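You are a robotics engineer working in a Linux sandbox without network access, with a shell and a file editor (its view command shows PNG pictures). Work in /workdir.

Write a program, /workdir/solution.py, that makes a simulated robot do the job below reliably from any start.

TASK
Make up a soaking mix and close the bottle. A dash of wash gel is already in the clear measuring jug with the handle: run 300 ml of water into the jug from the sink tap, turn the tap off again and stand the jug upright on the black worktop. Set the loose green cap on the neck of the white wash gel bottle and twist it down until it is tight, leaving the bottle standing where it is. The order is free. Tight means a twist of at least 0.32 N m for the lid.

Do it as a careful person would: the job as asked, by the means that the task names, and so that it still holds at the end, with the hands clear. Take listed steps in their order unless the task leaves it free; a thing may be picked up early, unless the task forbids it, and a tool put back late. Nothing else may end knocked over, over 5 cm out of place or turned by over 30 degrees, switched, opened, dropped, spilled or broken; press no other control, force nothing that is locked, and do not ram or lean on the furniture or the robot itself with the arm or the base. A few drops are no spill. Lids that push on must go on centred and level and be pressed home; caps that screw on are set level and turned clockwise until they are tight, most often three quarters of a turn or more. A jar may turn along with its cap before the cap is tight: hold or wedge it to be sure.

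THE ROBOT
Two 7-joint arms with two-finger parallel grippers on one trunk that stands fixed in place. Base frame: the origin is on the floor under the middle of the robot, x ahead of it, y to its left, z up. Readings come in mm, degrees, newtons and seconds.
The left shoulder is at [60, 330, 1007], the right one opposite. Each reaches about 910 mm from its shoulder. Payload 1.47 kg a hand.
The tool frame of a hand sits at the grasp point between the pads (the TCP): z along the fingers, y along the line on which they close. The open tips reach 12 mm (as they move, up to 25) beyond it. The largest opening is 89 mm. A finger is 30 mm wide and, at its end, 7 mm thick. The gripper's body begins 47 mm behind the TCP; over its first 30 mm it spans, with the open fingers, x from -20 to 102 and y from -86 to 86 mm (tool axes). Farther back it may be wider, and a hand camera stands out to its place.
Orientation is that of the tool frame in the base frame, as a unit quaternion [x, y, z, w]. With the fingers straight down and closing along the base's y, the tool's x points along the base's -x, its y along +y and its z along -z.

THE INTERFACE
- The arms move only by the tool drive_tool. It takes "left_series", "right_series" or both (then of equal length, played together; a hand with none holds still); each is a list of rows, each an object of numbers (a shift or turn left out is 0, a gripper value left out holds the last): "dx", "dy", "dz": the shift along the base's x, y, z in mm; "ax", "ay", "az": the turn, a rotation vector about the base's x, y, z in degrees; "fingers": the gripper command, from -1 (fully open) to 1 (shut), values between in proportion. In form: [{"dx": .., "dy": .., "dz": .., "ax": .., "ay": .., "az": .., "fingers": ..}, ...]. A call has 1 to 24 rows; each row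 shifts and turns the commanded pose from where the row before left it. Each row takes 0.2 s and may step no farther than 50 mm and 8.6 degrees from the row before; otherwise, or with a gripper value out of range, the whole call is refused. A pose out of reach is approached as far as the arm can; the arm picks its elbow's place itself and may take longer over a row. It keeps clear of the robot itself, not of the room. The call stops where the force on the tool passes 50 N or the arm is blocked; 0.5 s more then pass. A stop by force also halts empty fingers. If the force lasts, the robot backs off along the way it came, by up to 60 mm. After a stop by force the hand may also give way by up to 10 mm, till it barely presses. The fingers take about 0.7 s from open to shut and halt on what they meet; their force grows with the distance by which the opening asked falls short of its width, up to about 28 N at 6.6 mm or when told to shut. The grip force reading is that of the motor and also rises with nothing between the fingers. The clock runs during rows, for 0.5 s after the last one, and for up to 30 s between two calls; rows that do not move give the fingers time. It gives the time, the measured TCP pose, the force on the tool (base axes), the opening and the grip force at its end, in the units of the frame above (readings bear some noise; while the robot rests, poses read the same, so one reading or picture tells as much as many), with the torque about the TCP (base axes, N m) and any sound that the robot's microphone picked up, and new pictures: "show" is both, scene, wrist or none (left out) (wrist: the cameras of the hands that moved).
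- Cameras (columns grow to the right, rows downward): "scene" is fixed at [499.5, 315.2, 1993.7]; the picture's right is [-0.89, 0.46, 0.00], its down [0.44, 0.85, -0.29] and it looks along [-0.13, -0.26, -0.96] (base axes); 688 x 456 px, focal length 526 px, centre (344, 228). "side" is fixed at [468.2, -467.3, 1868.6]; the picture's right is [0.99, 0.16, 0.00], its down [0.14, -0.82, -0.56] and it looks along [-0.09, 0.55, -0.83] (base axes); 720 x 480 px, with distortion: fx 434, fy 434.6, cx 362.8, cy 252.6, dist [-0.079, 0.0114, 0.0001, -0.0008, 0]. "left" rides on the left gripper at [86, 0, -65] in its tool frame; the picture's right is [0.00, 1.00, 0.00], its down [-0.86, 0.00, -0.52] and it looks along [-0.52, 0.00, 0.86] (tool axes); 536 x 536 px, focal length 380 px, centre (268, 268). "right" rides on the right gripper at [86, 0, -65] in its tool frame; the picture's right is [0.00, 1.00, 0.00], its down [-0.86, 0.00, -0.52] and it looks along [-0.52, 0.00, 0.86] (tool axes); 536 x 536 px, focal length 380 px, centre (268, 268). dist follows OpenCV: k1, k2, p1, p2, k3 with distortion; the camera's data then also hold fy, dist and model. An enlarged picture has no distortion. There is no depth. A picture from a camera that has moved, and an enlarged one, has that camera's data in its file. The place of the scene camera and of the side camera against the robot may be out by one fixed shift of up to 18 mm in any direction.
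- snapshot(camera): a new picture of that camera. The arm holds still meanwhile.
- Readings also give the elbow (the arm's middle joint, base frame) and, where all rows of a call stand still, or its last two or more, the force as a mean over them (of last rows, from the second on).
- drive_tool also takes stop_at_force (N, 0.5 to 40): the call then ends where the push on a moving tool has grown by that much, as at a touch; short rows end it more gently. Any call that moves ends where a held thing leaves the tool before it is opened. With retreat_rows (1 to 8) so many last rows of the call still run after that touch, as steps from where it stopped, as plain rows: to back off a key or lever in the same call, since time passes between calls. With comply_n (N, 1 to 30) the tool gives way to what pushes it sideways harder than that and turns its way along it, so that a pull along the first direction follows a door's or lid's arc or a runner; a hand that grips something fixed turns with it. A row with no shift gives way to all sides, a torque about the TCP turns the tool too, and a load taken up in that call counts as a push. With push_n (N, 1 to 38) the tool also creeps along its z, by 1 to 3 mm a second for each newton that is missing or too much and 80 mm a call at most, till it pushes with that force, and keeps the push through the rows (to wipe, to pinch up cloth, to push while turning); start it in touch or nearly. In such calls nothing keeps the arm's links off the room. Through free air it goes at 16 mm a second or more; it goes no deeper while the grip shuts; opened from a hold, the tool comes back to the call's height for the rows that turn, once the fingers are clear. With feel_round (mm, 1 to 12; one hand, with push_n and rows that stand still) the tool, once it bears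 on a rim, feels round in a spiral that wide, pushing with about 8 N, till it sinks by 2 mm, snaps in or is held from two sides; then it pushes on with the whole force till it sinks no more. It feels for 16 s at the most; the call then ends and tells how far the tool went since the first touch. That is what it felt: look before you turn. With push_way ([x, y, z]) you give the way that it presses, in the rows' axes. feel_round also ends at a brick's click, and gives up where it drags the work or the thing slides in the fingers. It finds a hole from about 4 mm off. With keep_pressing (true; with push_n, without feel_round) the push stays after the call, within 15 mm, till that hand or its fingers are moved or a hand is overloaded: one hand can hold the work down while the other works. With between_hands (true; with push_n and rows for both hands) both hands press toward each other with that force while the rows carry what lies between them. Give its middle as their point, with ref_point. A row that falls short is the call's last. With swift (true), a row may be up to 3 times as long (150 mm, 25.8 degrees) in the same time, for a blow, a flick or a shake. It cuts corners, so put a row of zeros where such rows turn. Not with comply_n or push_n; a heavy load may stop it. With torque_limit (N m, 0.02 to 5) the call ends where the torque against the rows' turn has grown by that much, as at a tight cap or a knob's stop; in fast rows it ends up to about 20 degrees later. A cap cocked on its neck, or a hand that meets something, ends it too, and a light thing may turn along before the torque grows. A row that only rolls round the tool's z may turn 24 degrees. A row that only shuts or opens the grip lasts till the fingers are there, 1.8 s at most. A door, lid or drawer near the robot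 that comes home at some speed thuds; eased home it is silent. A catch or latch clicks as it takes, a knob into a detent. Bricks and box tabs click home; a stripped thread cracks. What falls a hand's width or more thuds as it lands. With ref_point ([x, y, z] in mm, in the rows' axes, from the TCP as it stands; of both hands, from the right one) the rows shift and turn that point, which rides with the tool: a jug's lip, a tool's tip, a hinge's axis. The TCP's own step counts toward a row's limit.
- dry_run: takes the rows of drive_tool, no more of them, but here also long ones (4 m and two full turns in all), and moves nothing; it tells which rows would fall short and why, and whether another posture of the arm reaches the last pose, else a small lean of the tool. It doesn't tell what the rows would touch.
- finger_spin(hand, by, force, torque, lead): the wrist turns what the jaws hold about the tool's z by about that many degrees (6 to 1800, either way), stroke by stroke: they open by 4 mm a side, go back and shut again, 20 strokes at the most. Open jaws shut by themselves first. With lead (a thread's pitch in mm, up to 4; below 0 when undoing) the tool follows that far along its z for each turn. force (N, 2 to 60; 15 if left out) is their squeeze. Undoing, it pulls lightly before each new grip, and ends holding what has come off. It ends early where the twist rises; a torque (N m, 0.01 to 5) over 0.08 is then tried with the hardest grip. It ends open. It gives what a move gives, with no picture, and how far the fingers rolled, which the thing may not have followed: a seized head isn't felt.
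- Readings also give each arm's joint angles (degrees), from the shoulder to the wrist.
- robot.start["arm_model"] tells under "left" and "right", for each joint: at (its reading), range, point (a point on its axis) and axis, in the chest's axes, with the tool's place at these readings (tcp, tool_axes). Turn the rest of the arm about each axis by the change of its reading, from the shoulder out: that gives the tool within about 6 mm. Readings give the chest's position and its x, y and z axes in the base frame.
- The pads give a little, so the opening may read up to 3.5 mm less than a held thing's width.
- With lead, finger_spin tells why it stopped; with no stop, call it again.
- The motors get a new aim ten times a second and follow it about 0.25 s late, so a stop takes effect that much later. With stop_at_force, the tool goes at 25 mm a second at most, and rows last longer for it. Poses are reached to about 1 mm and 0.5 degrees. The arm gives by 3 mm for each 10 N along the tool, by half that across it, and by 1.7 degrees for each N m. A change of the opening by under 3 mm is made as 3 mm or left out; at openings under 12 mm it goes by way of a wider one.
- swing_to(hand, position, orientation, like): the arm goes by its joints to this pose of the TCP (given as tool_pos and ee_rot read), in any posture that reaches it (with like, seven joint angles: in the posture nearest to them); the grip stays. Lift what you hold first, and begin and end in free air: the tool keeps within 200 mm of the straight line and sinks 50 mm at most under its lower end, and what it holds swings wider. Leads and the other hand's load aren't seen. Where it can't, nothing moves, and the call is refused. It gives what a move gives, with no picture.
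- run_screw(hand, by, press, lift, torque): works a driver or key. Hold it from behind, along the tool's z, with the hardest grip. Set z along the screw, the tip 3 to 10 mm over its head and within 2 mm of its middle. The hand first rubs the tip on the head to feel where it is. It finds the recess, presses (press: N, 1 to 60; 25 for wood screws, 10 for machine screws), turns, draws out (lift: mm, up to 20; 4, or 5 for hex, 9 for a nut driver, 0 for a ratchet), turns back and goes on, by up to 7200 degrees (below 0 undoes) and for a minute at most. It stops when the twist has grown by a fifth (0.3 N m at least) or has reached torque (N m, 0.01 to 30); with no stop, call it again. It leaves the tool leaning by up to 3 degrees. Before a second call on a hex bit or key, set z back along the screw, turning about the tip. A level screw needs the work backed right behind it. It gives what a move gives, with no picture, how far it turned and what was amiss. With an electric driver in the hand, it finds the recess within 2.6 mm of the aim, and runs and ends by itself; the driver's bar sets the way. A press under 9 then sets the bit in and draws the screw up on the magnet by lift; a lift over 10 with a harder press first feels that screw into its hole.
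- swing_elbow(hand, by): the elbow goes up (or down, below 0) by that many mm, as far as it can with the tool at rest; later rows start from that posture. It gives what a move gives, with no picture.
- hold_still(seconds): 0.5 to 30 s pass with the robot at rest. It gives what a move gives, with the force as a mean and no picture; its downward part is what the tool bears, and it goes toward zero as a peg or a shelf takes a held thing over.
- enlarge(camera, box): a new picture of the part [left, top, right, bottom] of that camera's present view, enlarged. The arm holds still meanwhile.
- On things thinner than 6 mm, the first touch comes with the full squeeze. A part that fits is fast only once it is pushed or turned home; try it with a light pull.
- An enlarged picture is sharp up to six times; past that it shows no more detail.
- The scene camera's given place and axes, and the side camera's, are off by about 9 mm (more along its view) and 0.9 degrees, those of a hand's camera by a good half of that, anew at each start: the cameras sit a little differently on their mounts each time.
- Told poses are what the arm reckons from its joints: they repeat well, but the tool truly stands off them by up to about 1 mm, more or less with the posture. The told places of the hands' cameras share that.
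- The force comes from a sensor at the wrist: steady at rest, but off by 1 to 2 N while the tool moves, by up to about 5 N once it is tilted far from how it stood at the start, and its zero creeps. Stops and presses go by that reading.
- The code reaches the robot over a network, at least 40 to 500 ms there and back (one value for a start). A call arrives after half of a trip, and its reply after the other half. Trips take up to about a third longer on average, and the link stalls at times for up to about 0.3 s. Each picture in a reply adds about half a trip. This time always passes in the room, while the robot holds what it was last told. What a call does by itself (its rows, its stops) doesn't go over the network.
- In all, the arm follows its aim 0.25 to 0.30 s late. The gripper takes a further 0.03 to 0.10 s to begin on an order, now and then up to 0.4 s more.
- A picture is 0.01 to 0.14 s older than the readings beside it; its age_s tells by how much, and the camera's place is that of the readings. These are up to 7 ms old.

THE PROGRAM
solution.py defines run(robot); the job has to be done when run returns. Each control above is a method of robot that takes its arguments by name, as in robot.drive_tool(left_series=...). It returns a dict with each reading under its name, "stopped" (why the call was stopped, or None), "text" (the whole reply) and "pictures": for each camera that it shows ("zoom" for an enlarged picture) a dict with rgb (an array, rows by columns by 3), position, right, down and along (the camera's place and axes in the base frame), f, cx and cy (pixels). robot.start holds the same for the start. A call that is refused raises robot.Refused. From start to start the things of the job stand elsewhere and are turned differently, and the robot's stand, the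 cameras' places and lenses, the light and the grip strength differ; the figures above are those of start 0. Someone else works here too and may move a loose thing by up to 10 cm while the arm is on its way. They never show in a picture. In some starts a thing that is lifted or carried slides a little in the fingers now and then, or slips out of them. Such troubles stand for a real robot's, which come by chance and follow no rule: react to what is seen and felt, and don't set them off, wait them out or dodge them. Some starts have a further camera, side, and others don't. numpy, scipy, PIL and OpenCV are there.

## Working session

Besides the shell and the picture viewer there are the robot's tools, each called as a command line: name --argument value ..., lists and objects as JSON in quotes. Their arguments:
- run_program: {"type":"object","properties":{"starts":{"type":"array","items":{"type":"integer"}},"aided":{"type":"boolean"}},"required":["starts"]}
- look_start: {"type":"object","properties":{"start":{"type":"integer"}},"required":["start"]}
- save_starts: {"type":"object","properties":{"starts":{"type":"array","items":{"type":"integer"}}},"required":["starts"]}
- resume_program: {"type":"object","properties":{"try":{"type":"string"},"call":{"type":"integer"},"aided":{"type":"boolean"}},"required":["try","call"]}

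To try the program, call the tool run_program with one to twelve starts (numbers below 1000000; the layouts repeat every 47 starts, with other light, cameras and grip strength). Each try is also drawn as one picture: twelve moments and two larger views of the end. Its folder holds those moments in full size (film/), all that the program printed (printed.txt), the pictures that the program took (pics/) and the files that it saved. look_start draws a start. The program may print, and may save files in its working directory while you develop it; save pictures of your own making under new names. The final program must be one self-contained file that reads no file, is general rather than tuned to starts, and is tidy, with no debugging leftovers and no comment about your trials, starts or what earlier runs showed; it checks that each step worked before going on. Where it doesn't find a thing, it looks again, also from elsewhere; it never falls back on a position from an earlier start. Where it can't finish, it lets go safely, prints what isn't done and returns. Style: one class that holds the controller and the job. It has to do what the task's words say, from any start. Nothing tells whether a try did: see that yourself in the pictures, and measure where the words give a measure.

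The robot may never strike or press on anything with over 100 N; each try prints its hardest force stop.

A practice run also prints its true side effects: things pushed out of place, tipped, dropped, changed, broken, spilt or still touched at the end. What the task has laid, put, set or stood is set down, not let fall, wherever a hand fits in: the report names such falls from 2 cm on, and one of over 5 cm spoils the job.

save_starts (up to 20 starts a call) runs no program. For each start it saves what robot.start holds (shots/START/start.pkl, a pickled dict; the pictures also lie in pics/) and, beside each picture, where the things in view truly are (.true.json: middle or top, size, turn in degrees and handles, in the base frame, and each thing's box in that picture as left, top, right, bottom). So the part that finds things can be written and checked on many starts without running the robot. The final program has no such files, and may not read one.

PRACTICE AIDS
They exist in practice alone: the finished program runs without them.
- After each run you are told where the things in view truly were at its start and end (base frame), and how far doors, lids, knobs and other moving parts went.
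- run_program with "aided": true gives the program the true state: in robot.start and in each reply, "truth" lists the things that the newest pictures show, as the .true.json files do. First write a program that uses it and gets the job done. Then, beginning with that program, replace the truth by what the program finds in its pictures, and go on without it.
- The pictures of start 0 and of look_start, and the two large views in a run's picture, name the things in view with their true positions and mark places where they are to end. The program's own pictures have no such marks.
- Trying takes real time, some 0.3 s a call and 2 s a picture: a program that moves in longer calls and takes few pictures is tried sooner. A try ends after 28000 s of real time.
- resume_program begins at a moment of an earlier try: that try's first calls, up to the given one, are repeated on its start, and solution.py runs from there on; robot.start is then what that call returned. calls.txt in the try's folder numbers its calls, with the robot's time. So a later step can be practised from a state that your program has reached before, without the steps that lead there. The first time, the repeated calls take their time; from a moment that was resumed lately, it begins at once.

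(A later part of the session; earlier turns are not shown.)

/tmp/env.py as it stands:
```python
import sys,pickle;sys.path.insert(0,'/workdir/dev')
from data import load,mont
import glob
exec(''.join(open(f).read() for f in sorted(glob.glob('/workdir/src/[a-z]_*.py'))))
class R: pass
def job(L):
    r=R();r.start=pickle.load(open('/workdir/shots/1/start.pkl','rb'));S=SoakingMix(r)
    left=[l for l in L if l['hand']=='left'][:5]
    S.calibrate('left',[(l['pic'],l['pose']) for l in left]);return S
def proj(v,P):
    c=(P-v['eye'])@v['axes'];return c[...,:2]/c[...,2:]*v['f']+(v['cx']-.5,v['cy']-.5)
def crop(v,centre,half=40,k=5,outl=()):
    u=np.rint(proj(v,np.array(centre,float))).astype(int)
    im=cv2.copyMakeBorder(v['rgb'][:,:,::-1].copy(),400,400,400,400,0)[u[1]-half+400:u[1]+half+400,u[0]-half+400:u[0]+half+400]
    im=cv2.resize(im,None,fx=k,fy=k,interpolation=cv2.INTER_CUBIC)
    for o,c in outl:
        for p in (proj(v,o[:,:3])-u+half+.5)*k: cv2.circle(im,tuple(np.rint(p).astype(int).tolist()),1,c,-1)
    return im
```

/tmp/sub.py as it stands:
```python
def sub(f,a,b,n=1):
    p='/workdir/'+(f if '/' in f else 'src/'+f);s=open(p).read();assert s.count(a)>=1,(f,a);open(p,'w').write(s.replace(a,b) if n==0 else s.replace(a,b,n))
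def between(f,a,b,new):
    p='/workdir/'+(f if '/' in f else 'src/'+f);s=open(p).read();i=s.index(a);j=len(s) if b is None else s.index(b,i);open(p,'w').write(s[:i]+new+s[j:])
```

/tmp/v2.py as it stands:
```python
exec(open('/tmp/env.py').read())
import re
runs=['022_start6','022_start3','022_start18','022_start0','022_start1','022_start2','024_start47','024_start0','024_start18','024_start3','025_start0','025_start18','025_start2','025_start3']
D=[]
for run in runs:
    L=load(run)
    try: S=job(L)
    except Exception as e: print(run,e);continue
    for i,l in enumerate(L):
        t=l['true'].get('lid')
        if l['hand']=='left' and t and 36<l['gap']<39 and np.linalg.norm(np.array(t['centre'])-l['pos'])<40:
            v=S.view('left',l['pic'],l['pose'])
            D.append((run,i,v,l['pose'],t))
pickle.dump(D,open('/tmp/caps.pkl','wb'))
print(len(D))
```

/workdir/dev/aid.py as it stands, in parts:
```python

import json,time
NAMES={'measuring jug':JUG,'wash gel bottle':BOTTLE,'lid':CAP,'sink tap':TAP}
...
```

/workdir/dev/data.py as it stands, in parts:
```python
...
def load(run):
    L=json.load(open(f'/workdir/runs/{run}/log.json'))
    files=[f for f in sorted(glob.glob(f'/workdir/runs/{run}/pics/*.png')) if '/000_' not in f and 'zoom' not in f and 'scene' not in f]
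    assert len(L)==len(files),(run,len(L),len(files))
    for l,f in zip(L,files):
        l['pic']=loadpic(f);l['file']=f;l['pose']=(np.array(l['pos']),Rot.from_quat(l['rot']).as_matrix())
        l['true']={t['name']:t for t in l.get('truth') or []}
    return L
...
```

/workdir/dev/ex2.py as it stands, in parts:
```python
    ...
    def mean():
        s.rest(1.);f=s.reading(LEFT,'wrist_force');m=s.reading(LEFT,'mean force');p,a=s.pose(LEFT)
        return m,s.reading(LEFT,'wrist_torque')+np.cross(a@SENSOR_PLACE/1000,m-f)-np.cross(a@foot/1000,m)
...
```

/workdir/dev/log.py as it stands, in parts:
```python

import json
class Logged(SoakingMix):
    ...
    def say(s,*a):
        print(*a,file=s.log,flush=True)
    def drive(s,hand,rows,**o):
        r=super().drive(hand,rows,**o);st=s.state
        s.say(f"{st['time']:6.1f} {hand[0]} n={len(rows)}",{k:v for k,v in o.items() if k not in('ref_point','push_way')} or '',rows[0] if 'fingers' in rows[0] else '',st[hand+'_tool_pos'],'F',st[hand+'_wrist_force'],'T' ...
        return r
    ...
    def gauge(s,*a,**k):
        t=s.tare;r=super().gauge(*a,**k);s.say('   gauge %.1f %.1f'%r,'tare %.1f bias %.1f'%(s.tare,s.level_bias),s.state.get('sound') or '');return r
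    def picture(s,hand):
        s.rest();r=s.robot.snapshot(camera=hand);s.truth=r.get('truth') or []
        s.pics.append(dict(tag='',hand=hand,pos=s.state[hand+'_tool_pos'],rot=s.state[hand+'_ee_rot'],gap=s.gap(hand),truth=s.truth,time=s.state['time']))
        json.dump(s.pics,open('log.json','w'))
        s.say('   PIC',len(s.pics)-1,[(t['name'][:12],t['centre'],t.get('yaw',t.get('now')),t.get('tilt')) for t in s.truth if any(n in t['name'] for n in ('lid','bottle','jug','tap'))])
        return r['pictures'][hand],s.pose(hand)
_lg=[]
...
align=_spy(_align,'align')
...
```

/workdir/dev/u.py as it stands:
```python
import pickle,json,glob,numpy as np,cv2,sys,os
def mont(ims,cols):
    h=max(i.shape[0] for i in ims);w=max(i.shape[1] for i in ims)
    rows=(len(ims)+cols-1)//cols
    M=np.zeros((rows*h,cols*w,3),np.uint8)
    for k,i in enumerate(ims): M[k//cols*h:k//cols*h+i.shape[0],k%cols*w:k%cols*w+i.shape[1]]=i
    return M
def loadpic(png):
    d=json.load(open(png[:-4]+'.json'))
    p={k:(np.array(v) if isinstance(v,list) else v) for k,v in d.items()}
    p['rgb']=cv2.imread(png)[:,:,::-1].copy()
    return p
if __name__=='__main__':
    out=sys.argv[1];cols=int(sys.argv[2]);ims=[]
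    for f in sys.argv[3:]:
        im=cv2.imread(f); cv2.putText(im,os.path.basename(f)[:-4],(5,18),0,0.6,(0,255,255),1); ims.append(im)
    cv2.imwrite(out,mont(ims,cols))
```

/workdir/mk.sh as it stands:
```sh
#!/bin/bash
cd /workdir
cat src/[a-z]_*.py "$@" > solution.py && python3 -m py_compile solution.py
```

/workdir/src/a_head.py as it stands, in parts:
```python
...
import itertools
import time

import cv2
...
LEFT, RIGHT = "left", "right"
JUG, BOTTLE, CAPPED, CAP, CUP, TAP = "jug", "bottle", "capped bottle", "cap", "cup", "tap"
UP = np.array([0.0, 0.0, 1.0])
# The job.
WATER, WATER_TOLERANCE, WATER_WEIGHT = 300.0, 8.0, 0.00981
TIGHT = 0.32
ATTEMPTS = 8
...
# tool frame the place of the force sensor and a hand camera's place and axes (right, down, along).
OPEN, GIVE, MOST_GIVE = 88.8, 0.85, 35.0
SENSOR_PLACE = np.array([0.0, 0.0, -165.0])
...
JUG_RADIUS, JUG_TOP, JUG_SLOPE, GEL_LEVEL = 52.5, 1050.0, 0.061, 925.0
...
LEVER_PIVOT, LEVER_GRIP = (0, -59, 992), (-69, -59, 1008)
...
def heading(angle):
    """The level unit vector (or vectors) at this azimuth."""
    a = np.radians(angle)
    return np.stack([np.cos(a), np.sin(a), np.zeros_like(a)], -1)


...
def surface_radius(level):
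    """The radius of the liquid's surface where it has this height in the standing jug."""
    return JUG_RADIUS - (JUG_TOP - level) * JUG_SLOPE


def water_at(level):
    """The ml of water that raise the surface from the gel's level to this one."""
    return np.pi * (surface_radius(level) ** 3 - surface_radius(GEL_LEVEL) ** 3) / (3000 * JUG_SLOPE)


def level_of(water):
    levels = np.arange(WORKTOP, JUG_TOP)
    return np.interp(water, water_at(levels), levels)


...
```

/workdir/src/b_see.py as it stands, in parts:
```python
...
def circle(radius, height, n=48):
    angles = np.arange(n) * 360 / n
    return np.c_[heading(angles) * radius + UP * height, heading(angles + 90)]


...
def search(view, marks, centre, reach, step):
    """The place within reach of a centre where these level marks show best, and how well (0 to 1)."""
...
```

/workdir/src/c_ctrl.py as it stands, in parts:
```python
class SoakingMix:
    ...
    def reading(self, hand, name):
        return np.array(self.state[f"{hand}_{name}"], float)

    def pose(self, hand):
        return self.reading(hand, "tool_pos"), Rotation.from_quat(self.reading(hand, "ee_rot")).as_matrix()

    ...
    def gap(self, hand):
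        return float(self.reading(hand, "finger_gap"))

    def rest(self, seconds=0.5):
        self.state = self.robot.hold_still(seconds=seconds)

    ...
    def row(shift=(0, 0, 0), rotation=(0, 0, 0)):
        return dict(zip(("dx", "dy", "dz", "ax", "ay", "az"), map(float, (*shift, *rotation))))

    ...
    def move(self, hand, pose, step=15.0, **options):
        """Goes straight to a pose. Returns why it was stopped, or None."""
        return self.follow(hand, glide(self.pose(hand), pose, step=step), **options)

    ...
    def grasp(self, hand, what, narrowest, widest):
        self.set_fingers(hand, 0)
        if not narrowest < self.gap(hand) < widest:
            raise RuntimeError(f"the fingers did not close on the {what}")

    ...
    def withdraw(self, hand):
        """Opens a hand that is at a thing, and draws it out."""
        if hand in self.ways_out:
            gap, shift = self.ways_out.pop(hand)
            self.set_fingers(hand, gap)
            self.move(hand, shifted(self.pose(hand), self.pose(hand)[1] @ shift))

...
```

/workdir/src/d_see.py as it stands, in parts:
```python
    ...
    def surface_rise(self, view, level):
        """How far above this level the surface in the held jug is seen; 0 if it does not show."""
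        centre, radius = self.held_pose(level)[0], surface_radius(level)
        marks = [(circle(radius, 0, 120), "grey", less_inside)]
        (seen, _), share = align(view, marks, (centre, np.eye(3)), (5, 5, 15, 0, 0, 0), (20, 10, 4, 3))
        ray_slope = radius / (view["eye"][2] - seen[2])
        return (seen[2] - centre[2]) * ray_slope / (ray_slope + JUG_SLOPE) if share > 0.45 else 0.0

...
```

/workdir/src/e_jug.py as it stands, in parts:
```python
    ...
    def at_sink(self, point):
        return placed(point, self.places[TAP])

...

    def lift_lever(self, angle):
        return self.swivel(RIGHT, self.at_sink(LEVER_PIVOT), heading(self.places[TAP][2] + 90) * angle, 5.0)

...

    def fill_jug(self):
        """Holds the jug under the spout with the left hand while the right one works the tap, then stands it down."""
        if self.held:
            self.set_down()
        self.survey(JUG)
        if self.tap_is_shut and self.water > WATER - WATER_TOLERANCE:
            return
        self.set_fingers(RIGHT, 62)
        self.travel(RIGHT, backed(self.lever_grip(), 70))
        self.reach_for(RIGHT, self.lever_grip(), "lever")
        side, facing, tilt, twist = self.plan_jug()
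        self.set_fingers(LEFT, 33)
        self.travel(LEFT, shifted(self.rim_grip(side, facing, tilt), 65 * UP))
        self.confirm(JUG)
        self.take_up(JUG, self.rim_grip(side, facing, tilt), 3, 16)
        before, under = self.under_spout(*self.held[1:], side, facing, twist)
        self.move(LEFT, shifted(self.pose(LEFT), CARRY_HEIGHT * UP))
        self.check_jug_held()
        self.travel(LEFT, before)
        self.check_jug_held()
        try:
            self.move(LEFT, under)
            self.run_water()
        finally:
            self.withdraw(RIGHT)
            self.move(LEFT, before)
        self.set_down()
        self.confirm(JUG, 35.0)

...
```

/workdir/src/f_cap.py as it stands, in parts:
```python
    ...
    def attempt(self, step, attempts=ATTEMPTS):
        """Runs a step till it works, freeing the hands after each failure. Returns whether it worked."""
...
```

```bash
cd /workdir && mkdir -p old/v3 && cp src/*.py old/v3/ && cat > /tmp/ed.py <<'E'
exec(open('/tmp/sub.py').read())
between('e_jug.py','    def lift_lever','    def fill_jug','''    def work_lever(self, lifts):
        """Turns the gripped lever about its pivot by these angles, a row for each."""
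        grip, axis = self.pose(RIGHT), heading(self.places[TAP][2] + 90)
        stopped = self.drive(RIGHT, [self.row(rotation=axis * lift) for lift in lifts],
                             ref_point=(self.at_sink(LEVER_PIVOT) - grip[0]).tolist())
        if stopped:
            self.move(RIGHT, grip)
            raise RuntimeError(f"the lever was stopped: {stopped}")

    def gauge(self, zeroing=False):
        """Finds the amount of still water roughly by the weight that the left hand bears, and exactly by the level that
        its camera sees. Zeroing sets both measures to the amount that is known. Returns the gain."""
        view, before = self.view(LEFT, *self.picture(LEFT)), self.water
        if self.gap(LEFT) < 2:
            raise RuntimeError("the jug has slipped from the fingers")
        weight = -self.reading(LEFT, "mean force")[2] / WATER_WEIGHT
        if zeroing:
            self.level_bias = self.surface_rise(view, level_of(self.water))
        else:
            level = level_of(weight - self.tare)
            self.water = water_at(level + self.surface_rise(view, level + self.level_bias))
        self.tare = weight - self.water
        return self.water - before

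    def run_water(self):
        """Fills the jug dose by dose. One call opens and shuts the tap, so that its time is exact, and each dose tells
        the flow for the next. At the end the jug must gain no more with the hand off the lever."""
        self.gauge(zeroing=True)
        self.grasp(RIGHT, "lever", 24, 46)
        self.tap_is_shut = False
        self.work_lever([-LEVER_PRESS])
        lift, flow = LEVER_PRESS + LEVER_LIFT, 2 * LEVER_LIFT
        while self.water < WATER - WATER_TOLERANCE and lift < 25:
            wait = int(np.clip((WATER - self.water) / flow / ROW_TIME - 1.5, 0, 18))
            self.work_lever([lift / 3] * 3 + [0] * wait + [-lift / 3] * 3)
            gain = self.gauge()
            if wait > 4 or gain < 2:
                flow = max(gain, 0) / (wait + 1.5) / ROW_TIME
            if flow < 8:
                lift, flow = lift + 2, flow + 8
        self.withdraw(RIGHT)
        self.gauge()
        self.rest(3.0)
        self.tap_is_shut = self.gauge() < 3
        if not self.tap_is_shut or self.water < WATER - WATER_TOLERANCE - 3:
            raise RuntimeError("too little water gets into the jug" if self.tap_is_shut else "the tap still runs")

''')
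sub('a_head.py','WATER, WATER_TOLERANCE, WATER_WEIGHT = 300.0, 8.0, 0.00981\n','WATER, WATER_TOLERANCE, WATER_WEIGHT = 300.0, 5.0, 0.00981\nLEVER_LIFT, LEVER_PRESS = 11.0, 4.0\n')
sub('a_head.py','OPEN, GIVE, MOST_GIVE = 88.8, 0.85, 35.0','ROW_TIME, OPEN, GIVE, MOST_GIVE = 0.2, 88.8, 0.85, 35.0')
sub('a_head.py','import time\n','')
sub('dev/log.py','import json','import json,time')
sub('dev/log.py',"s.say('   gauge %.1f %.1f'%r,","s.say('   gauge %.1f gain %.1f'%(s.water,r),")
E
python3 /tmp/ed.py && ./mk.sh dev/log.py && grep -n "run_water\|fingers': 1.0" runs/028_start50/log.txt | head; sed -n 1,200p runs/028_start50/calls.txt | cut -c1-100 | sed -n '30,75p'
```

```text
64:  88.3 l n=1  {'fingers': 1.0} [458.9, 68.9, 1040.2] F [-0.3, 0.6, 0.2] T [-0.04, 0.07, -0.02] g 8.9 28.0 q [38, -24, -6, 145, 17, 21, -32]  
76:>> run_water
80: 102.0 r n=1  {'fingers': 1.0} [670.9, -236.6, 1008.5] F [-2.1, -0.7, 1.4] T [-0.12, -0.01, -0.19] g 33.3 28.3 q [13, 14, -20, 112, 86, 57, -43]  
146:<< run_water None cpu 0.9 water 333.5
212: 230.1 l n=1  {'fingers': 1.0} [519.0, 399.9, 949.8] F [-0.3, 0.4, 0.2] T [-0.05, -0.04, -0.02] g 37.4 27.7 q [15, -10, -24, 135, 0, 40, -16]  
248: 265.3 l n=1  {'fingers': 1.0} [624.8, 458.5, 1137.5] F [-1.1, 0.2, 0.4] T [-0.01, -0.11, -0.02] g 37.4 28.0 q [14, 16, -28, 74, -4, 82, 51]  
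256: 282.4 l n=1  {'fingers': 1.0} [624.6, 458.6, 1137.7] F [0.1, -0.1, 0.2] T [-0.01, -0.04, -0.03] g 37.4 27.9 q [16, 17, -30, 73, -3, 83, 51]  
265: 300.8 l n=1  {'fingers': 1.0} [624.5, 459.4, 1137.6] F [-0.7, 0.1, 0.1] T [-0.04, -0.1, -0.02] g 36.6 27.9 q [13, 16, -27, 74, -4, 82, 51]  
30 49.0 s drive_tool
31 50.3 s hold_still
32 50.7 s snapshot
33 53.4 s drive_tool
34 54.7 s hold_still
35 55.1 s snapshot
36 58.7 s drive_tool
37 60.1 s hold_still
38 60.5 s snapshot
39 63.5 s drive_tool
40 64.8 s hold_still
41 65.2 s snapshot
42 67.3 s drive_tool
43 70.0 s drive_tool
44 73.9 s drive_tool
45 74.9 s drive_tool
46 77.3 s drive_tool
47 81.2 s drive_tool
48 82.6 s hold_still
49 82.9 s snapshot
50 86.8 s drive_tool
51 88.3 s drive_tool
52 89.8 s drive_tool
53 91.2 s hold_still
54 91.6 s snapshot
55 94.2 s drive_tool
56 95.6 s hold_still
57 96.0 s snapshot
58 98.7 s drive_tool
59 100.0 s hold_still
60 100.3 s snapshot
61 102.0 s drive_tool
62 103.3 s drive_tool
63 104.7 s hold_still
64 105.1 s snapshot
65 106.6 s hold_still
66 107.0 s snapshot
67 108.5 s hold_still
68 108.9 s snapshot
69 110.4 s hold_still
70 110.8 s snapshot
71 112.3 s hold_still
72 112.7 s snapshot
73 114.2 s hold_still
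74 114.6 s snapshot
75 116.2 s hold_still
```

```bash
cd /workdir && cat > dev/water_only.py <<'E'
def run(robot):
    j=Logged(robot);_lg.append(j)
    j.attempt(j.find_sink);j.attempt(j.fill_jug,2);print('water',j.water,j.tap_is_shut)
E
./mk.sh dev/log.py dev/water_only.py
```

```text
(no output)
```

run_program --starts '[50,48,55,59]' --aided true

```text
start 50: the program ran to its end; ended at 174 s after 94 calls; force stops 0; side effects: none; picture: runs/029_start50/film.png
truly, at the start (base frame, mm): measuring jug middle [508.0, 117.0, 985.0], turned 59.0 degrees; black worktop top [580.0, 700.0, 920.0], turned -90.0 degrees; wash gel bottle middle [625.0, 461.0, 1019.0], turned 72.0 degrees
truly, at the end (base frame, mm): measuring jug middle [640.0, 200.0, 985.0], turned 94.0 degrees; black worktop top [580.0, 700.0, 920.0], turned -90.0 degrees; wash gel bottle middle [625.0, 461.0, 1019.0], turned 72.0 degrees; sink tap middle [724.0, -233.0, 997.0], turned to -0.0 degrees (shut 0.0, open 50.0); laundry soap bar middle [755.0, -335.0, 969.0], turned -95.0 degrees; soap dish middle [755.0, -325.0, 935.0], turned -98.0 degrees; dosing cup middle [816.0, 250.0, 955.0], turned -90.0 degrees; lid middle [520.0, 400.0, 928.0], turned -90.0 degrees
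truly, parts that move: sink tap turns from 0 (shut) to 50 (open) degrees: -0 at the start, -0 to -0 on the way, -0 at the end
water 305.86109119532586 True

start 48: the program ran to its end; ended at 196 s after 123 calls; force stops 0; side effects: measuring jug is still touched; picture: runs/029_start48/film.png
truly, at the start (base frame, mm): measuring jug middle [577.0, 69.0, 985.0], turned -10.0 degrees; black worktop top [630.0, 650.0, 920.0], turned -90.0 degrees; wash gel bottle middle [588.0, 476.0, 1019.0], turned 172.0 degrees
truly, at the end (base frame, mm): measuring jug middle [513.0, -160.0, 1012.0], turned 10.0 degrees; black worktop top [630.0, 650.0, 920.0], turned -90.0 degrees; wash gel bottle middle [588.0, 476.0, 1019.0], turned 172.0 degrees; sink tap middle [774.0, -283.0, 997.0], turned to -0.0 degrees (shut 0.0, open 50.0); laundry soap bar middle [805.0, -385.0, 969.0], turned -95.0 degrees; soap dish middle [805.0, -375.0, 935.0], turned -98.0 degrees
truly, parts that move: sink tap turns from 0 (shut) to 50 (open) degrees: -0 at the start, -0 to -0 on the way, -0 at the end
fill_jug: too little water gets into the jug
fill_jug: too little water gets into the jug
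water 291.05638858531745 True

start 55: the program ran to its end; ended at 119 s after 78 calls; force stops 0; side effects: none; picture: runs/029_start55/film.png
truly, at the start (base frame, mm): measuring jug middle [448.0, 74.0, 985.0], turned 98.0 degrees; wash gel bottle middle [580.0, 55.0, 1019.0], turned -131.0 degrees; lid middle [570.0, 350.0, 928.0], turned -90.0 degrees; dosing cup middle [686.0, 200.0, 955.0], turned -90.0 degrees
truly, at the end (base frame, mm): measuring jug middle [444.0, 192.0, 985.0], turned 126.0 degrees; wash gel bottle middle [580.0, 55.0, 1019.0], turned -131.0 degrees; sink tap middle [774.0, -283.0, 997.0], turned to 0.0 degrees (shut 0.0, open 50.0); laundry soap bar middle [805.0, -385.0, 969.0], turned -95.0 degrees; soap dish middle [805.0, -375.0, 935.0], turned -98.0 degrees; dosing cup middle [686.0, 200.0, 955.0], turned -90.0 degrees; lid middle [570.0, 350.0, 928.0], turned -90.0 degrees
truly, parts that move: sink tap turns from 0 (shut) to 50 (open) degrees: -0 at the start, -0 to 0.1 on the way, 0 at the end
water 314.5983364652968 True

start 59: the program ran to its end; ended at 198 s after 124 calls; force stops 0; side effects: none; picture: runs/029_start59/film.png
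truly, at the start (base frame, mm): measuring jug middle [639.0, 65.0, 985.0], turned -115.0 degrees; black worktop top [630.0, 650.0, 920.0], turned -90.0 degrees; wash gel bottle middle [671.0, 341.0, 1019.0], turned 64.0 degrees
truly, at the end (base frame, mm): measuring jug middle [448.0, 517.0, 985.0], turned 92.0 degrees; black worktop top [630.0, 650.0, 920.0], turned -90.0 degrees; wash gel bottle middle [671.0, 341.0, 1019.0], turned 64.0 degrees; sink tap middle [774.0, -283.0, 997.0], turned to -0.0 degrees (shut 0.0, open 50.0); laundry soap bar middle [805.0, -385.0, 969.0], turned -95.0 degrees; soap dish middle [805.0, -375.0, 935.0], turned -98.0 degrees; lid middle [570.0, 350.0, 928.0], turned -90.0 degrees; dosing cup middle [698.0, 200.0, 955.0], turned -90.0 degrees
truly, parts that move: sink tap turns from 0 (shut) to 50 (open) degrees: -0 at the start, -0 to -0 on the way, -0 at the end
fill_jug: too little water gets into the jug
water 295.2045800941617 True
```

```bash
cd /workdir; for s in 50 48 55 59; do echo == $s; awk '/>> run_water/,/(<<|!!) run_water/' runs/029_start$s/log.txt | grep -v PIC | sed -e 's/ q \[[^]]*\]//' -e 's/T \[[^]]*\]//' | cut -c1-130 | awk '/align/{a=$0;next}{print $0, a;a=""}' | sed 's/  */ /g'; done
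```

```text
== 50
>> run_water 
 gauge 0.0 gain 0.0 tare 98.9 bias -1.1 align [ 1.2 -0.6 -1.4] 0.65
 104.5 r n=1 {'fingers': 1.0} [671.3, -236.5, 1008.2] F [-2.0, -0.8, 1.1] g 33.3 27.7 
 105.6 r n=1 [670.2, -236.3, 1007.2] F [-1.1, 0.5, 5.3] g 33.7 28.0 
 111.3 r n=24 [668.8, -235.9, 1007.0] F [-5.3, 0.4, 6.4] g 33.3 27.9 
 gauge 70.0 gain 70.0 tare 86.0 bias -1.1 align [ 1. -0.9 2.5] 0.63
 118.9 r n=24 [668.3, -235.6, 1006.9] F [-6.9, 1.0, 7.3] g 32.9 27.6 
 gauge 134.9 gain 64.9 tare 87.4 bias -1.1 align [ 1.1 -0.9 -0.3] 0.61
 126.5 r n=24 [668.0, -235.4, 1006.5] F [-8.4, 1.3, 7.1] g 32.9 27.9 
 gauge 204.6 gain 69.7 tare 105.3 bias -1.1 align [ 1.3 -1. -3.3] 0.59
 134.1 r n=24 [668.1, -235.2, 1006.3] F [-7.6, 1.0, 7.3] g 32.9 27.8 
 gauge 272.9 gain 68.3 tare 105.3 bias -1.1 align [ 1.1 -1.3 0. ] 0.59
 139.4 r n=12 [667.9, -235.0, 1006.3] F [-7.9, 0.9, 7.0] g 32.9 27.4 
 gauge 287.6 gain 14.7 tare 126.3 bias -1.1 align [ 2.4 -0.6 -3.6] 0.55
 144.3 r n=10 [668.0, -234.6, 1006.2] F [-6.5, 2.0, 7.2] g 32.9 27.8 
 gauge 304.2 gain 16.6 tare 119.9 bias -1.1 align [ 2.6 -0.8 1.1] 0.53
 148.3 r n=1 {'fingers': -0.400900900900901} [667.8, -234.7, 1006.0] F [-2.2, -0.8, 1.2] g 62.2 0.0 
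 150.2 r n=5 [632.6, -288.7, 1031.4] F [-1.9, -0.7, 0.8] g 62.2 0.0 
 gauge 305.1 gain 0.9 tare 120.0 bias -1.1 align [ 1.6 -0.9 -0. ] 0.60
 gauge 305.9 gain 0.7 tare 121.3 bias -1.1 align [ 1.6 -0.9 -0.2] 0.58
<< run_water None cpu 0.5 water 305.9 
== 48
>> run_water 
 gauge 0.0 gain 0.0 tare 108.1 bias -4.8 align [ 9.2 -7. -6.2] 0.68
 67.9 r n=1 {'fingers': 1.0} [727.0, -288.3, 1009.5] F [-0.7, 1.3, 2.4] g 33.7 28.8 
 68.8 r n=1 [726.8, -288.2, 1008.4] F [0.7, 2.0, 6.9] g 34.3 28.1 
 74.4 r n=24 [727.1, -288.6, 1008.7] F [2.4, 2.1, 7.3] g 34.1 28.3 
 gauge 57.4 gain 57.4 tare 75.1 bias -4.8 align [ 8.3 -7.4 6.5] 0.71
 81.3 r n=24 [727.5, -289.0, 1009.2] F [1.3, 1.1, 8.2] g 34.1 27.8 
 gauge 103.3 gain 45.9 tare 81.2 bias -4.8 align [ 8. -6.6 -1.2] 0.71
 88.1 r n=24 [727.0, -289.3, 1009.4] F [0.5, 1.6, 8.6] g 34.1 27.9 
 gauge 152.4 gain 49.1 tare 88.2 bias -4.8 align [ 7.4 -6.5 -1.3] 0.66
 95.0 r n=24 [726.7, -289.6, 1009.5] F [-1.0, 0.7, 8.6] g 34.1 28.3 
 gauge 202.7 gain 50.3 tare 93.9 bias -4.8 align [ 6.8 -6.3 -1. ] 0.70
 101.9 r n=24 [727.0, -289.9, 1009.8] F [0.7, 0.5, 7.9] g 34.1 27.9 
 gauge 252.4 gain 49.7 tare 82.0 bias -4.8 align [ 6.2 -6.1 2.1] 0.65
 108.6 r n=23 [727.0, -290.2, 1009.8] F [0.1, 0.5, 8.7] g 33.7 27.7 
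 gauge 295.7 gain 43.3 tare 83.5 bias -4.8 align [ 6. -5.8 -0.3] 0.59
 112.3 r n=1 {'fingers': -0.39639639639639634} [726.8, -290.4, 1010.0] F [0.3, 0.6, -0.1] g 62.0 0.1 
 114.0 r n=5 [688.2, -340.8, 1031.4] F [0.1, 0.7, -0.3] g 62.0 0.2 
 gauge 284.5 gain -11.2 tare 92.6 bias -4.8 align [ 6.2 -5.5 -1.6] 0.73
 gauge 284.6 gain 0.0 tare 92.6 bias -4.8 align [ 6.1 -5.6 0. ] 0.74
!! run_water RuntimeError('too little water gets into the jug') 
>> run_water 
 gauge 284.6 gain 0.0 tare 92.6 bias -4.1 align [ 1.2 -0.5 -5.1] 0.80
 179.0 r n=1 {'fingers': 1.0} [727.2, -289.1, 1009.9] F [0.1, 1.9, 2.4] g 33.7 27.5 
 179.9 r n=1 [727.2, -289.1, 1009.1] F [-0.6, 2.6, 8.0] g 34.1 27.8 
 182.2 r n=8 [727.3, -289.3, 1009.5] F [2.4, 1.9, 7.4] g 34.1 27.6 
 gauge 305.6 gain 21.0 tare 73.6 bias -4.1 align [ 1. -1.5 3.3] 0.68
 185.5 r n=1 {'fingers': -0.39639639639639634} [727.1, -289.5, 1009.5] F [0.1, 0.4, -0.3] g 62.5 0.1 
 187.2 r n=5 [689.3, -343.9, 1032.6] F [-0.2, 0.4, -0.6] g 62.5 0.0 
 gauge 291.3 gain -14.3 tare 58.4 bias -4.1 align [ 1.1 -0.9 2.6] 0.82
 gauge 291.1 gain -0.2 tare 58.6 bias -4.1 align [ 1.1 -0.7 -0. ] 0.82
!! run_water RuntimeError('too little water gets into the jug') 
== 55
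>> run_water 
 gauge 0.0 gain 0.0 tare 16.3 bias 0.3 align [ 2. -0.2 0.4] 0.81
 63.2 r n=1 {'fingers': 1.0} [723.9, -284.8, 1008.1] F [1.4, 2.8, 0.7] g 33.7 27.6 
 64.0 r n=1 [723.1, -284.5, 1006.7] F [-0.5, 3.4, 5.7] g 33.7 27.5 
 69.5 r n=24 [722.5, -283.8, 1006.4] F [-1.0, 4.0, 5.9] g 33.7 27.7 
 gauge 75.6 gain 75.6 tare 2.9 bias 0.3 align [ 1.7 -0.5 2.7] 0.76
 76.0 r n=24 [722.3, -283.4, 1006.3] F [-2.8, 3.9, 4.9] g 33.3 28.1 
 gauge 146.2 gain 70.6 tare -9.6 bias 0.3 align [ 1.5 -0.7 2.4] 0.71
 82.6 r n=24 [721.9, -283.5, 1006.1] F [-2.0, 4.6, 5.0] g 33.3 28.2 
 gauge 215.9 gain 69.7 tare -4.9 bias 0.3 align [ 1.6 -0.8 -0.9] 0.70
 89.1 r n=24 [721.8, -283.1, 1005.8] F [-1.9, 5.1, 4.6] g 33.3 27.9 
 gauge 267.5 gain 51.6 tare 10.8 bias 0.3 align [ 3.2 0. -2.8] 0.57
 94.1 r n=16 [722.1, -282.5, 1005.8] F [-2.5, 5.2, 5.1] g 33.3 27.9 
 gauge 307.3 gain 39.8 tare 10.8 bias 0.3 align [ 6. 0.9 -5.6] 0.42
 97.1 r n=1 {'fingers': -0.3941441441441442} [722.0, -282.6, 1005.7] F [2.1, 2.5, 0.3] g 62.6 0.0 
 98.7 r n=5 [686.4, -338.4, 1031.6] F [2.2, 2.6, 0.0] g 62.6 0.1 
 gauge 314.8 gain 7.5 tare 4.3 bias 0.3 align [ 1.5 -0.7 1.1] 0.75
 gauge 314.6 gain -0.2 tare 6.5 bias 0.3 align [ 1.5 -0.6 -0.4] 0.75
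<< run_water None cpu 0.4 water 314.6 
== 59
>> run_water 
 gauge 0.0 gain 0.0 tare 140.7 bias 0.1 align [ 1.2 -0.8 0.1] 0.77
 65.2 r n=1 {'fingers': 1.0} [718.5, -283.2, 1008.0] F [0.3, -0.3, 0.4] g 32.4 27.5 
 66.0 r n=1 [718.0, -282.8, 1006.7] F [-1.2, -0.1, 6.2] g 32.4 27.5 
 71.4 r n=24 [717.1, -282.7, 1006.7] F [-4.7, 0.8, 6.3] g 32.4 27.4 
 gauge 75.7 gain 75.7 tare 126.1 bias 0.1 align [ 1. -1.1 2.9] 0.74
 78.1 r n=24 [717.0, -282.4, 1006.5] F [-4.5, 0.5, 6.7] g 32.4 27.6 
 gauge 147.4 gain 71.7 tare 122.7 bias 0.1 align [ 0.9 -1.3 0.6] 0.71
 84.8 r n=24 [716.8, -282.0, 1006.0] F [-4.8, 1.4, 7.0] g 32.1 28.0 
 gauge 216.2 gain 68.8 tare 121.2 bias 0.1 align [ 0.9 -1.4 0.3] 0.68
 91.4 r n=24 [716.7, -281.8, 1006.0] F [-4.6, 1.2, 5.8] g 32.1 27.6 
 gauge 286.0 gain 69.8 tare 124.8 bias 0.1 align [ 0.9 -1.4 -0.6] 0.58
 94.9 r n=8 [716.6, -281.5, 1005.9] F [-4.5, 1.5, 6.4] g 32.1 28.2 
 gauge 296.0 gain 10.0 tare 127.0 bias 0.1 align [ 1.4 -1.3 -0.4] 0.64
 97.8 r n=1 {'fingers': -0.3986486486486487} [716.6, -281.6, 1005.8] F [0.5, -0.6, 0.3] g 62.4 0.1 
 99.5 r n=5 [682.3, -335.8, 1032.1] F [0.6, -0.5, 0.0] g 62.4 0.0 
 gauge 289.8 gain -6.2 tare 141.4 bias 0.1 align [ 0.9 -1.1 -2.5] 0.75
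 gauge 290.1 gain 0.3 tare 136.0 bias 0.1 align [ 0.7 -1.3 0.9] 0.76
!! run_water RuntimeError('too little water gets into the jug') 
>> run_water 
 gauge 290.1 gain 0.0 tare 161.5 bias 0.4 align [ 2. -0.8 0.5] 0.72
 168.4 r n=1 {'fingers': 1.0} [719.4, -283.5, 1008.1] F [0.2, -0.9, 0.4] g 32.4 28.2 
 169.2 r n=1 [718.6, -283.2, 1006.8] F [0.6, -0.5, 6.0] g 32.7 28.1 
 171.1 r n=6 [717.6, -282.5, 1006.8] F [-2.4, 0.3, 5.0] g 32.4 27.6 
 gauge 303.4 gain 13.3 tare 144.1 bias 0.4 align [ 2.4 -1. 3. ] 0.60
 173.8 r n=1 {'fingers': -0.4054054054054055} [717.7, -282.6, 1006.7] F [0.5, -1.0, -0.1] g 62.7 0.1 
 175.4 r n=5 [682.3, -337.2, 1032.2] F [0.7, -0.9, -0.3] g 62.7 0.2 
 gauge 295.9 gain -7.5 tare 148.6 bias 0.4 align [ 2.1 -0.8 -0.8] 0.71
 gauge 295.2 gain -0.7 tare 150.3 bias 0.4 align [ 2.1 -0.8 -0.3] 0.72
<< run_water None cpu 0.2 water 295.2 
```

```bash
cd /workdir && for s in 48 55; do awk '/>> run_water/,/(<<|!!) run_water/' runs/029_start$s/log.txt | grep  PIC | cut -c1-12 | tr '\n' ' '; echo; done; cat dev/data.py | head -40
cat > /tmp/v.py <<'E'
exec(open('/tmp/env.py').read())
L=load('029_start48');L2=load('029_start55')
import re
def ids(r):
    t=open(f'/workdir/runs/{r}/log.txt').read()
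    return [int(x) for m in re.findall(r'>> run_water(.*?)(?:<<|!!) run_water',t,re.S) for x in re.findall(r'PIC (\d+)',m)]
a=ids('029_start48');b=ids('029_start55')
ims=[L[i]['pic']['rgb'][:,:,::-1] for i in (a[-4],a[-3],a[-2])]+[L2[i]['pic']['rgb'][:,:,::-1] for i in (b[-4],b[-3],b[-2])]
cv2.imwrite('/tmp/m.png',np.vstack([np.hstack(ims[:3]),np.hstack(ims[3:])]))
E
python3 /tmp/v.py
```

```text
   PIC 11 [(    PIC 12 [(    PIC 13 [(    PIC 14 [(    PIC 15 [(    PIC 16 [(    PIC 17 [(    PIC 18 [(    PIC 19 [(    PIC 27 [(    PIC 28 [(    PIC 29 [(    PIC 30 [( 
   PIC 11 [(    PIC 12 [(    PIC 13 [(    PIC 14 [(    PIC 15 [(    PIC 16 [(    PIC 17 [(    PIC 18 [( 
import sys;sys.path.insert(0,'/workdir/dev')
from u import *
from scipy.spatial.transform import Rotation as Rot
def load(run):
    L=json.load(open(f'/workdir/runs/{run}/log.json'))
    files=[f for f in sorted(glob.glob(f'/workdir/runs/{run}/pics/*.png')) if '/000_' not in f and 'zoom' not in f and 'scene' not in f]
    assert len(L)==len(files),(run,len(L),len(files))
    for l,f in zip(L,files):
        l['pic']=loadpic(f);l['file']=f;l['pose']=(np.array(l['pos']),Rot.from_quat(l['rot']).as_matrix())
        l['true']={t['name']:t for t in l.get('truth') or []}
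    return L
RUNS=['013_start2','015_start0','015_start6']+[f'017_start{s}' for s in (18,6,3,1,12,11,8,14,7,16)]
```

View /tmp/m.png

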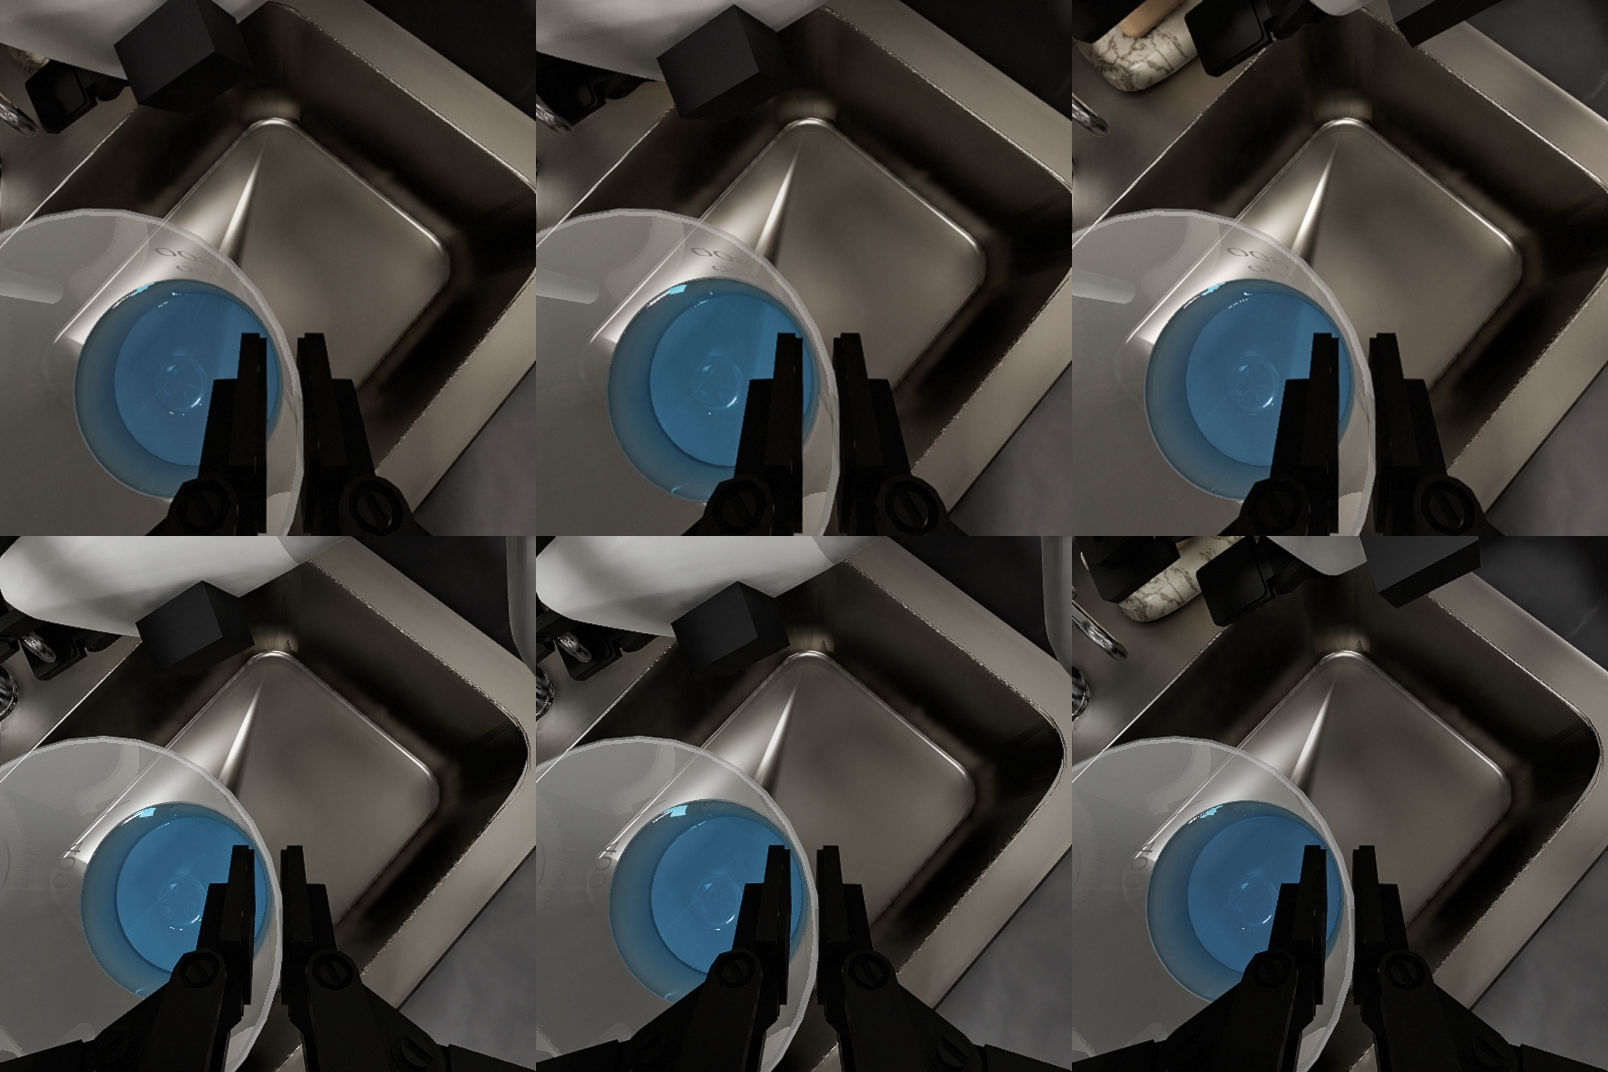

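```bash
cd /workdir && cat > /tmp/v.py <<'E'
exec(open('/tmp/env.py').read())
import re
def dev2(rgb):
    rgb = cv2.GaussianBlur(np.float32(rgb), (0, 0), 0.6);grey=rgb.mean(2)
    r,g,b=np.moveaxis(rgb / np.median((rgb + 1) / (grey[..., None] + 1), (0, 1)), 2, 0)
    return dict(blue=b-r,red=r)
for run in sys.argv[1:]:
    L=load(run);S=job(L)
    t=open(f'/workdir/runs/{run}/log.txt').read()
    m=re.search(r'>> run_water(.*?)(?:<<|!!) run_water',t,re.S).group(1)
    ids=[int(x) for x in re.findall(r'PIC (\d+)',m)];ws=[float(x) for x in re.findall(r'gauge ([\d.]+) gain',m)]
    print(run)
    base={}
    for i,w in zip(ids,ws):
        l=L[i];v=S.view('left',l['pic'],l['pose']);v.update(dev2(l['pic']['rgb']))
        j=l['true']['measuring jug']
        # frame that rides with the hand
        if i==ids[0]:
            p0=l['pose'];foot=np.array(j['centre'],float)-UP*65-heading(j['yaw'])*0
            best=None
            for dx in np.arange(-30,31,10):
              for dy in np.arange(-30,31,10):
                (seen,_),sh=align(v,[(circle(surface_radius(925),0,120),'blue',more_inside)],(foot+(dx,dy,5),np.eye(3)),(5,5,3,0,0,0),(20,10,4,3))
                if best is None or sh>best[0]: best=sh,seen
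            rel=(best[1]-p0[0])@p0[1];upv=UP@p0[1]
        out=[]
        for layer,shows in (('grey',less_inside),('blue',more_inside),('red',less_inside)):
            lev=level_of(w)
            for it in range(2):
                c=l['pose'][0]+l['pose'][1]@(rel+upv*(lev-925));r=surface_radius(lev)
                (seen,_),sh=align(v,[(circle(r,0,120),layer,shows)],(c,np.eye(3)),(5,5,15,0,0,0),(20,10,4,3))
                rs=r/(v['eye'][2]-seen[2]);lev+=(seen[2]-c[2])*rs/(rs+JUG_SLOPE)
            base.setdefault(layer,lev-925)
            out.append('%s %6.1f %.2f'%(layer,water_at(lev-base[layer]),sh))
        print('  %6.1f'%w,*out,sep='   ')
E
python3 /tmp/v.py 029_start50 029_start48 029_start55 029_start59
```

```text
029_start50
     0.0   grey    0.0 0.65   blue    0.0 0.42   red    0.0 0.68
    70.0   grey   70.0 0.62   blue    5.9 0.60   red   68.7 0.64
   134.9   grey  134.7 0.62   blue   13.8 0.55   red  134.5 0.69
   204.6   grey  204.5 0.59   blue  205.9 0.50   red  205.8 0.67
   272.9   grey  273.2 0.59   blue  272.3 0.44   red  275.1 0.68
   287.6   grey  288.2 0.55   blue  298.8 0.43   red  293.5 0.60
   304.2   grey  304.7 0.54   blue  322.7 0.43   red  323.6 0.61
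   305.1   grey  305.3 0.61   blue  319.0 0.45   red  313.3 0.69
   305.9   grey  305.5 0.59   blue  319.5 0.47   red  313.1 0.69
029_start48
     0.0   grey    0.0 0.67   blue    0.0 0.47   red    0.0 0.70
    57.4   grey   58.2 0.70   blue  -28.4 0.65   red   56.9 0.75
   103.3   grey  104.3 0.70   blue  -18.6 0.70   red  103.9 0.76
   152.4   grey  154.0 0.66   blue   -9.7 0.71   red  154.1 0.72
   202.7   grey  204.1 0.70   blue  180.3 0.48   red  203.2 0.73
   252.4   grey  253.6 0.65   blue  231.8 0.45   red  253.7 0.71
   295.7   grey  297.1 0.57   blue  279.4 0.45   red  298.0 0.68
   284.5   grey  286.6 0.74   blue  276.4 0.54   red  286.3 0.75
   284.6   grey  286.8 0.74   blue  276.9 0.52   red  286.2 0.76
029_start55
     0.0   grey    0.0 0.80   blue    0.0 0.62   red    0.0 0.82
    75.6   grey   76.2 0.76   blue  -13.7 0.74   red   75.3 0.79
   146.2   grey  146.3 0.71   blue   -4.7 0.68   red  146.7 0.77
   215.9   grey  215.7 0.70   blue  200.8 0.50   red  216.7 0.74
   267.5   grey  261.8 0.54   blue  266.9 0.41   red  285.9 0.76
   307.3   grey  273.5 0.42   blue  308.7 0.39   red  328.9 0.72
   314.8   grey  315.1 0.75   blue  310.5 0.44   red  316.0 0.79
   314.6   grey  314.8 0.76   blue  310.9 0.45   red  315.8 0.79
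029_start59
     0.0   grey    0.0 0.77   blue    0.0 0.55   red    0.0 0.79
    75.7   grey   76.0 0.74   blue  -12.0 0.69   red   75.0 0.77
   147.4   grey  147.1 0.72   blue   -1.4 0.75   red  148.3 0.74
   216.2   grey  216.3 0.66   blue  206.1 0.51   red  217.9 0.72
   286.0   grey  285.9 0.58   blue  279.0 0.44   red  286.5 0.64
   296.0   grey  297.0 0.64   blue  296.6 0.43   red  297.5 0.68
   289.8   grey  290.1 0.74   blue  287.6 0.47   red  290.8 0.75
   290.1   grey  290.5 0.76   blue  287.3 0.47   red  290.5 0.79
```

```bash
cd /workdir && sed -e "s/gauge (\[\\\\d.\]+) gain/gauge [\\\\d.]+ ([\\\\d.]+) tare/" -e "s/for i,w in zip(ids,ws):/for i,w in [z for k,z in enumerate(zip(ids,ws)) if k==0 or k>=len(ws)-2]:/" -e "s/('blue',more_inside),//" /tmp/v.py > /tmp/v2.py && python3 /tmp/v2.py $(ls runs | grep ^028)
```

```text
028_start4
     0.0   grey    0.0 0.82   red    0.0 0.85
   300.4   grey  300.6 0.78   red  300.8 0.79
   300.4   grey  300.5 0.76   red  301.0 0.78
028_start47
     0.0   grey    0.0 0.81   red    0.0 0.82
   296.8   grey  296.4 0.81   red  296.9 0.84
   296.8   grey  296.5 0.78   red  297.1 0.82
028_start48
     0.0   grey    0.0 0.81   red    0.0 0.82
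   294.9   grey  295.1 0.80   red  295.1 0.83
   294.6   grey  295.0 0.81   red  295.0 0.83
028_start49
     0.0   grey    0.0 0.76   red    0.0 0.76
   298.4   grey  298.7 0.74   red  299.4 0.76
   298.3   grey  298.5 0.72   red  299.1 0.75
028_start50
     0.0   grey    0.0 0.66   red    0.0 0.70
   333.9   grey  334.5 0.65   red  335.3 0.68
   333.5   grey  334.5 0.66   red  335.4 0.68
028_start53
     0.0   grey    0.0 0.72   red    0.0 0.72
   295.5   grey  295.4 0.75   red  297.1 0.75
   295.3   grey  295.4 0.72   red  297.3 0.77
028_start54
     0.0   grey    0.0 0.81   red    0.0 0.80
   296.4   grey  296.3 0.78   red  296.9 0.82
   296.2   grey  296.5 0.77   red  297.4 0.82
028_start57
     0.0   grey    0.0 0.82   red    0.0 0.83
   299.7   grey  299.8 0.80   red  299.9 0.83
   299.3   grey  299.7 0.80   red  299.7 0.84
028_start62
     0.0   grey    0.0 0.83   red    0.0 0.85
   304.2   grey  303.5 0.78   red  304.2 0.81
   303.8   grey  303.2 0.78   red  304.0 0.80
028_start63
     0.0   grey    0.0 0.84   red    0.0 0.86
   293.4   grey  293.4 0.83   red  293.8 0.86
   293.4   grey  293.4 0.84   red  293.7 0.85
028_start64
     0.0   grey    0.0 0.70   red    0.0 0.75
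   305.4   grey  305.4 0.74   red  305.6 0.78
   305.2   grey  305.5 0.72   red  305.7 0.78
028_start66
     0.0   grey    0.0 0.80   red    0.0 0.84
   296.5   grey  296.6 0.83   red  296.6 0.86
   296.3   grey  296.5 0.82   red  296.5 0.85
```

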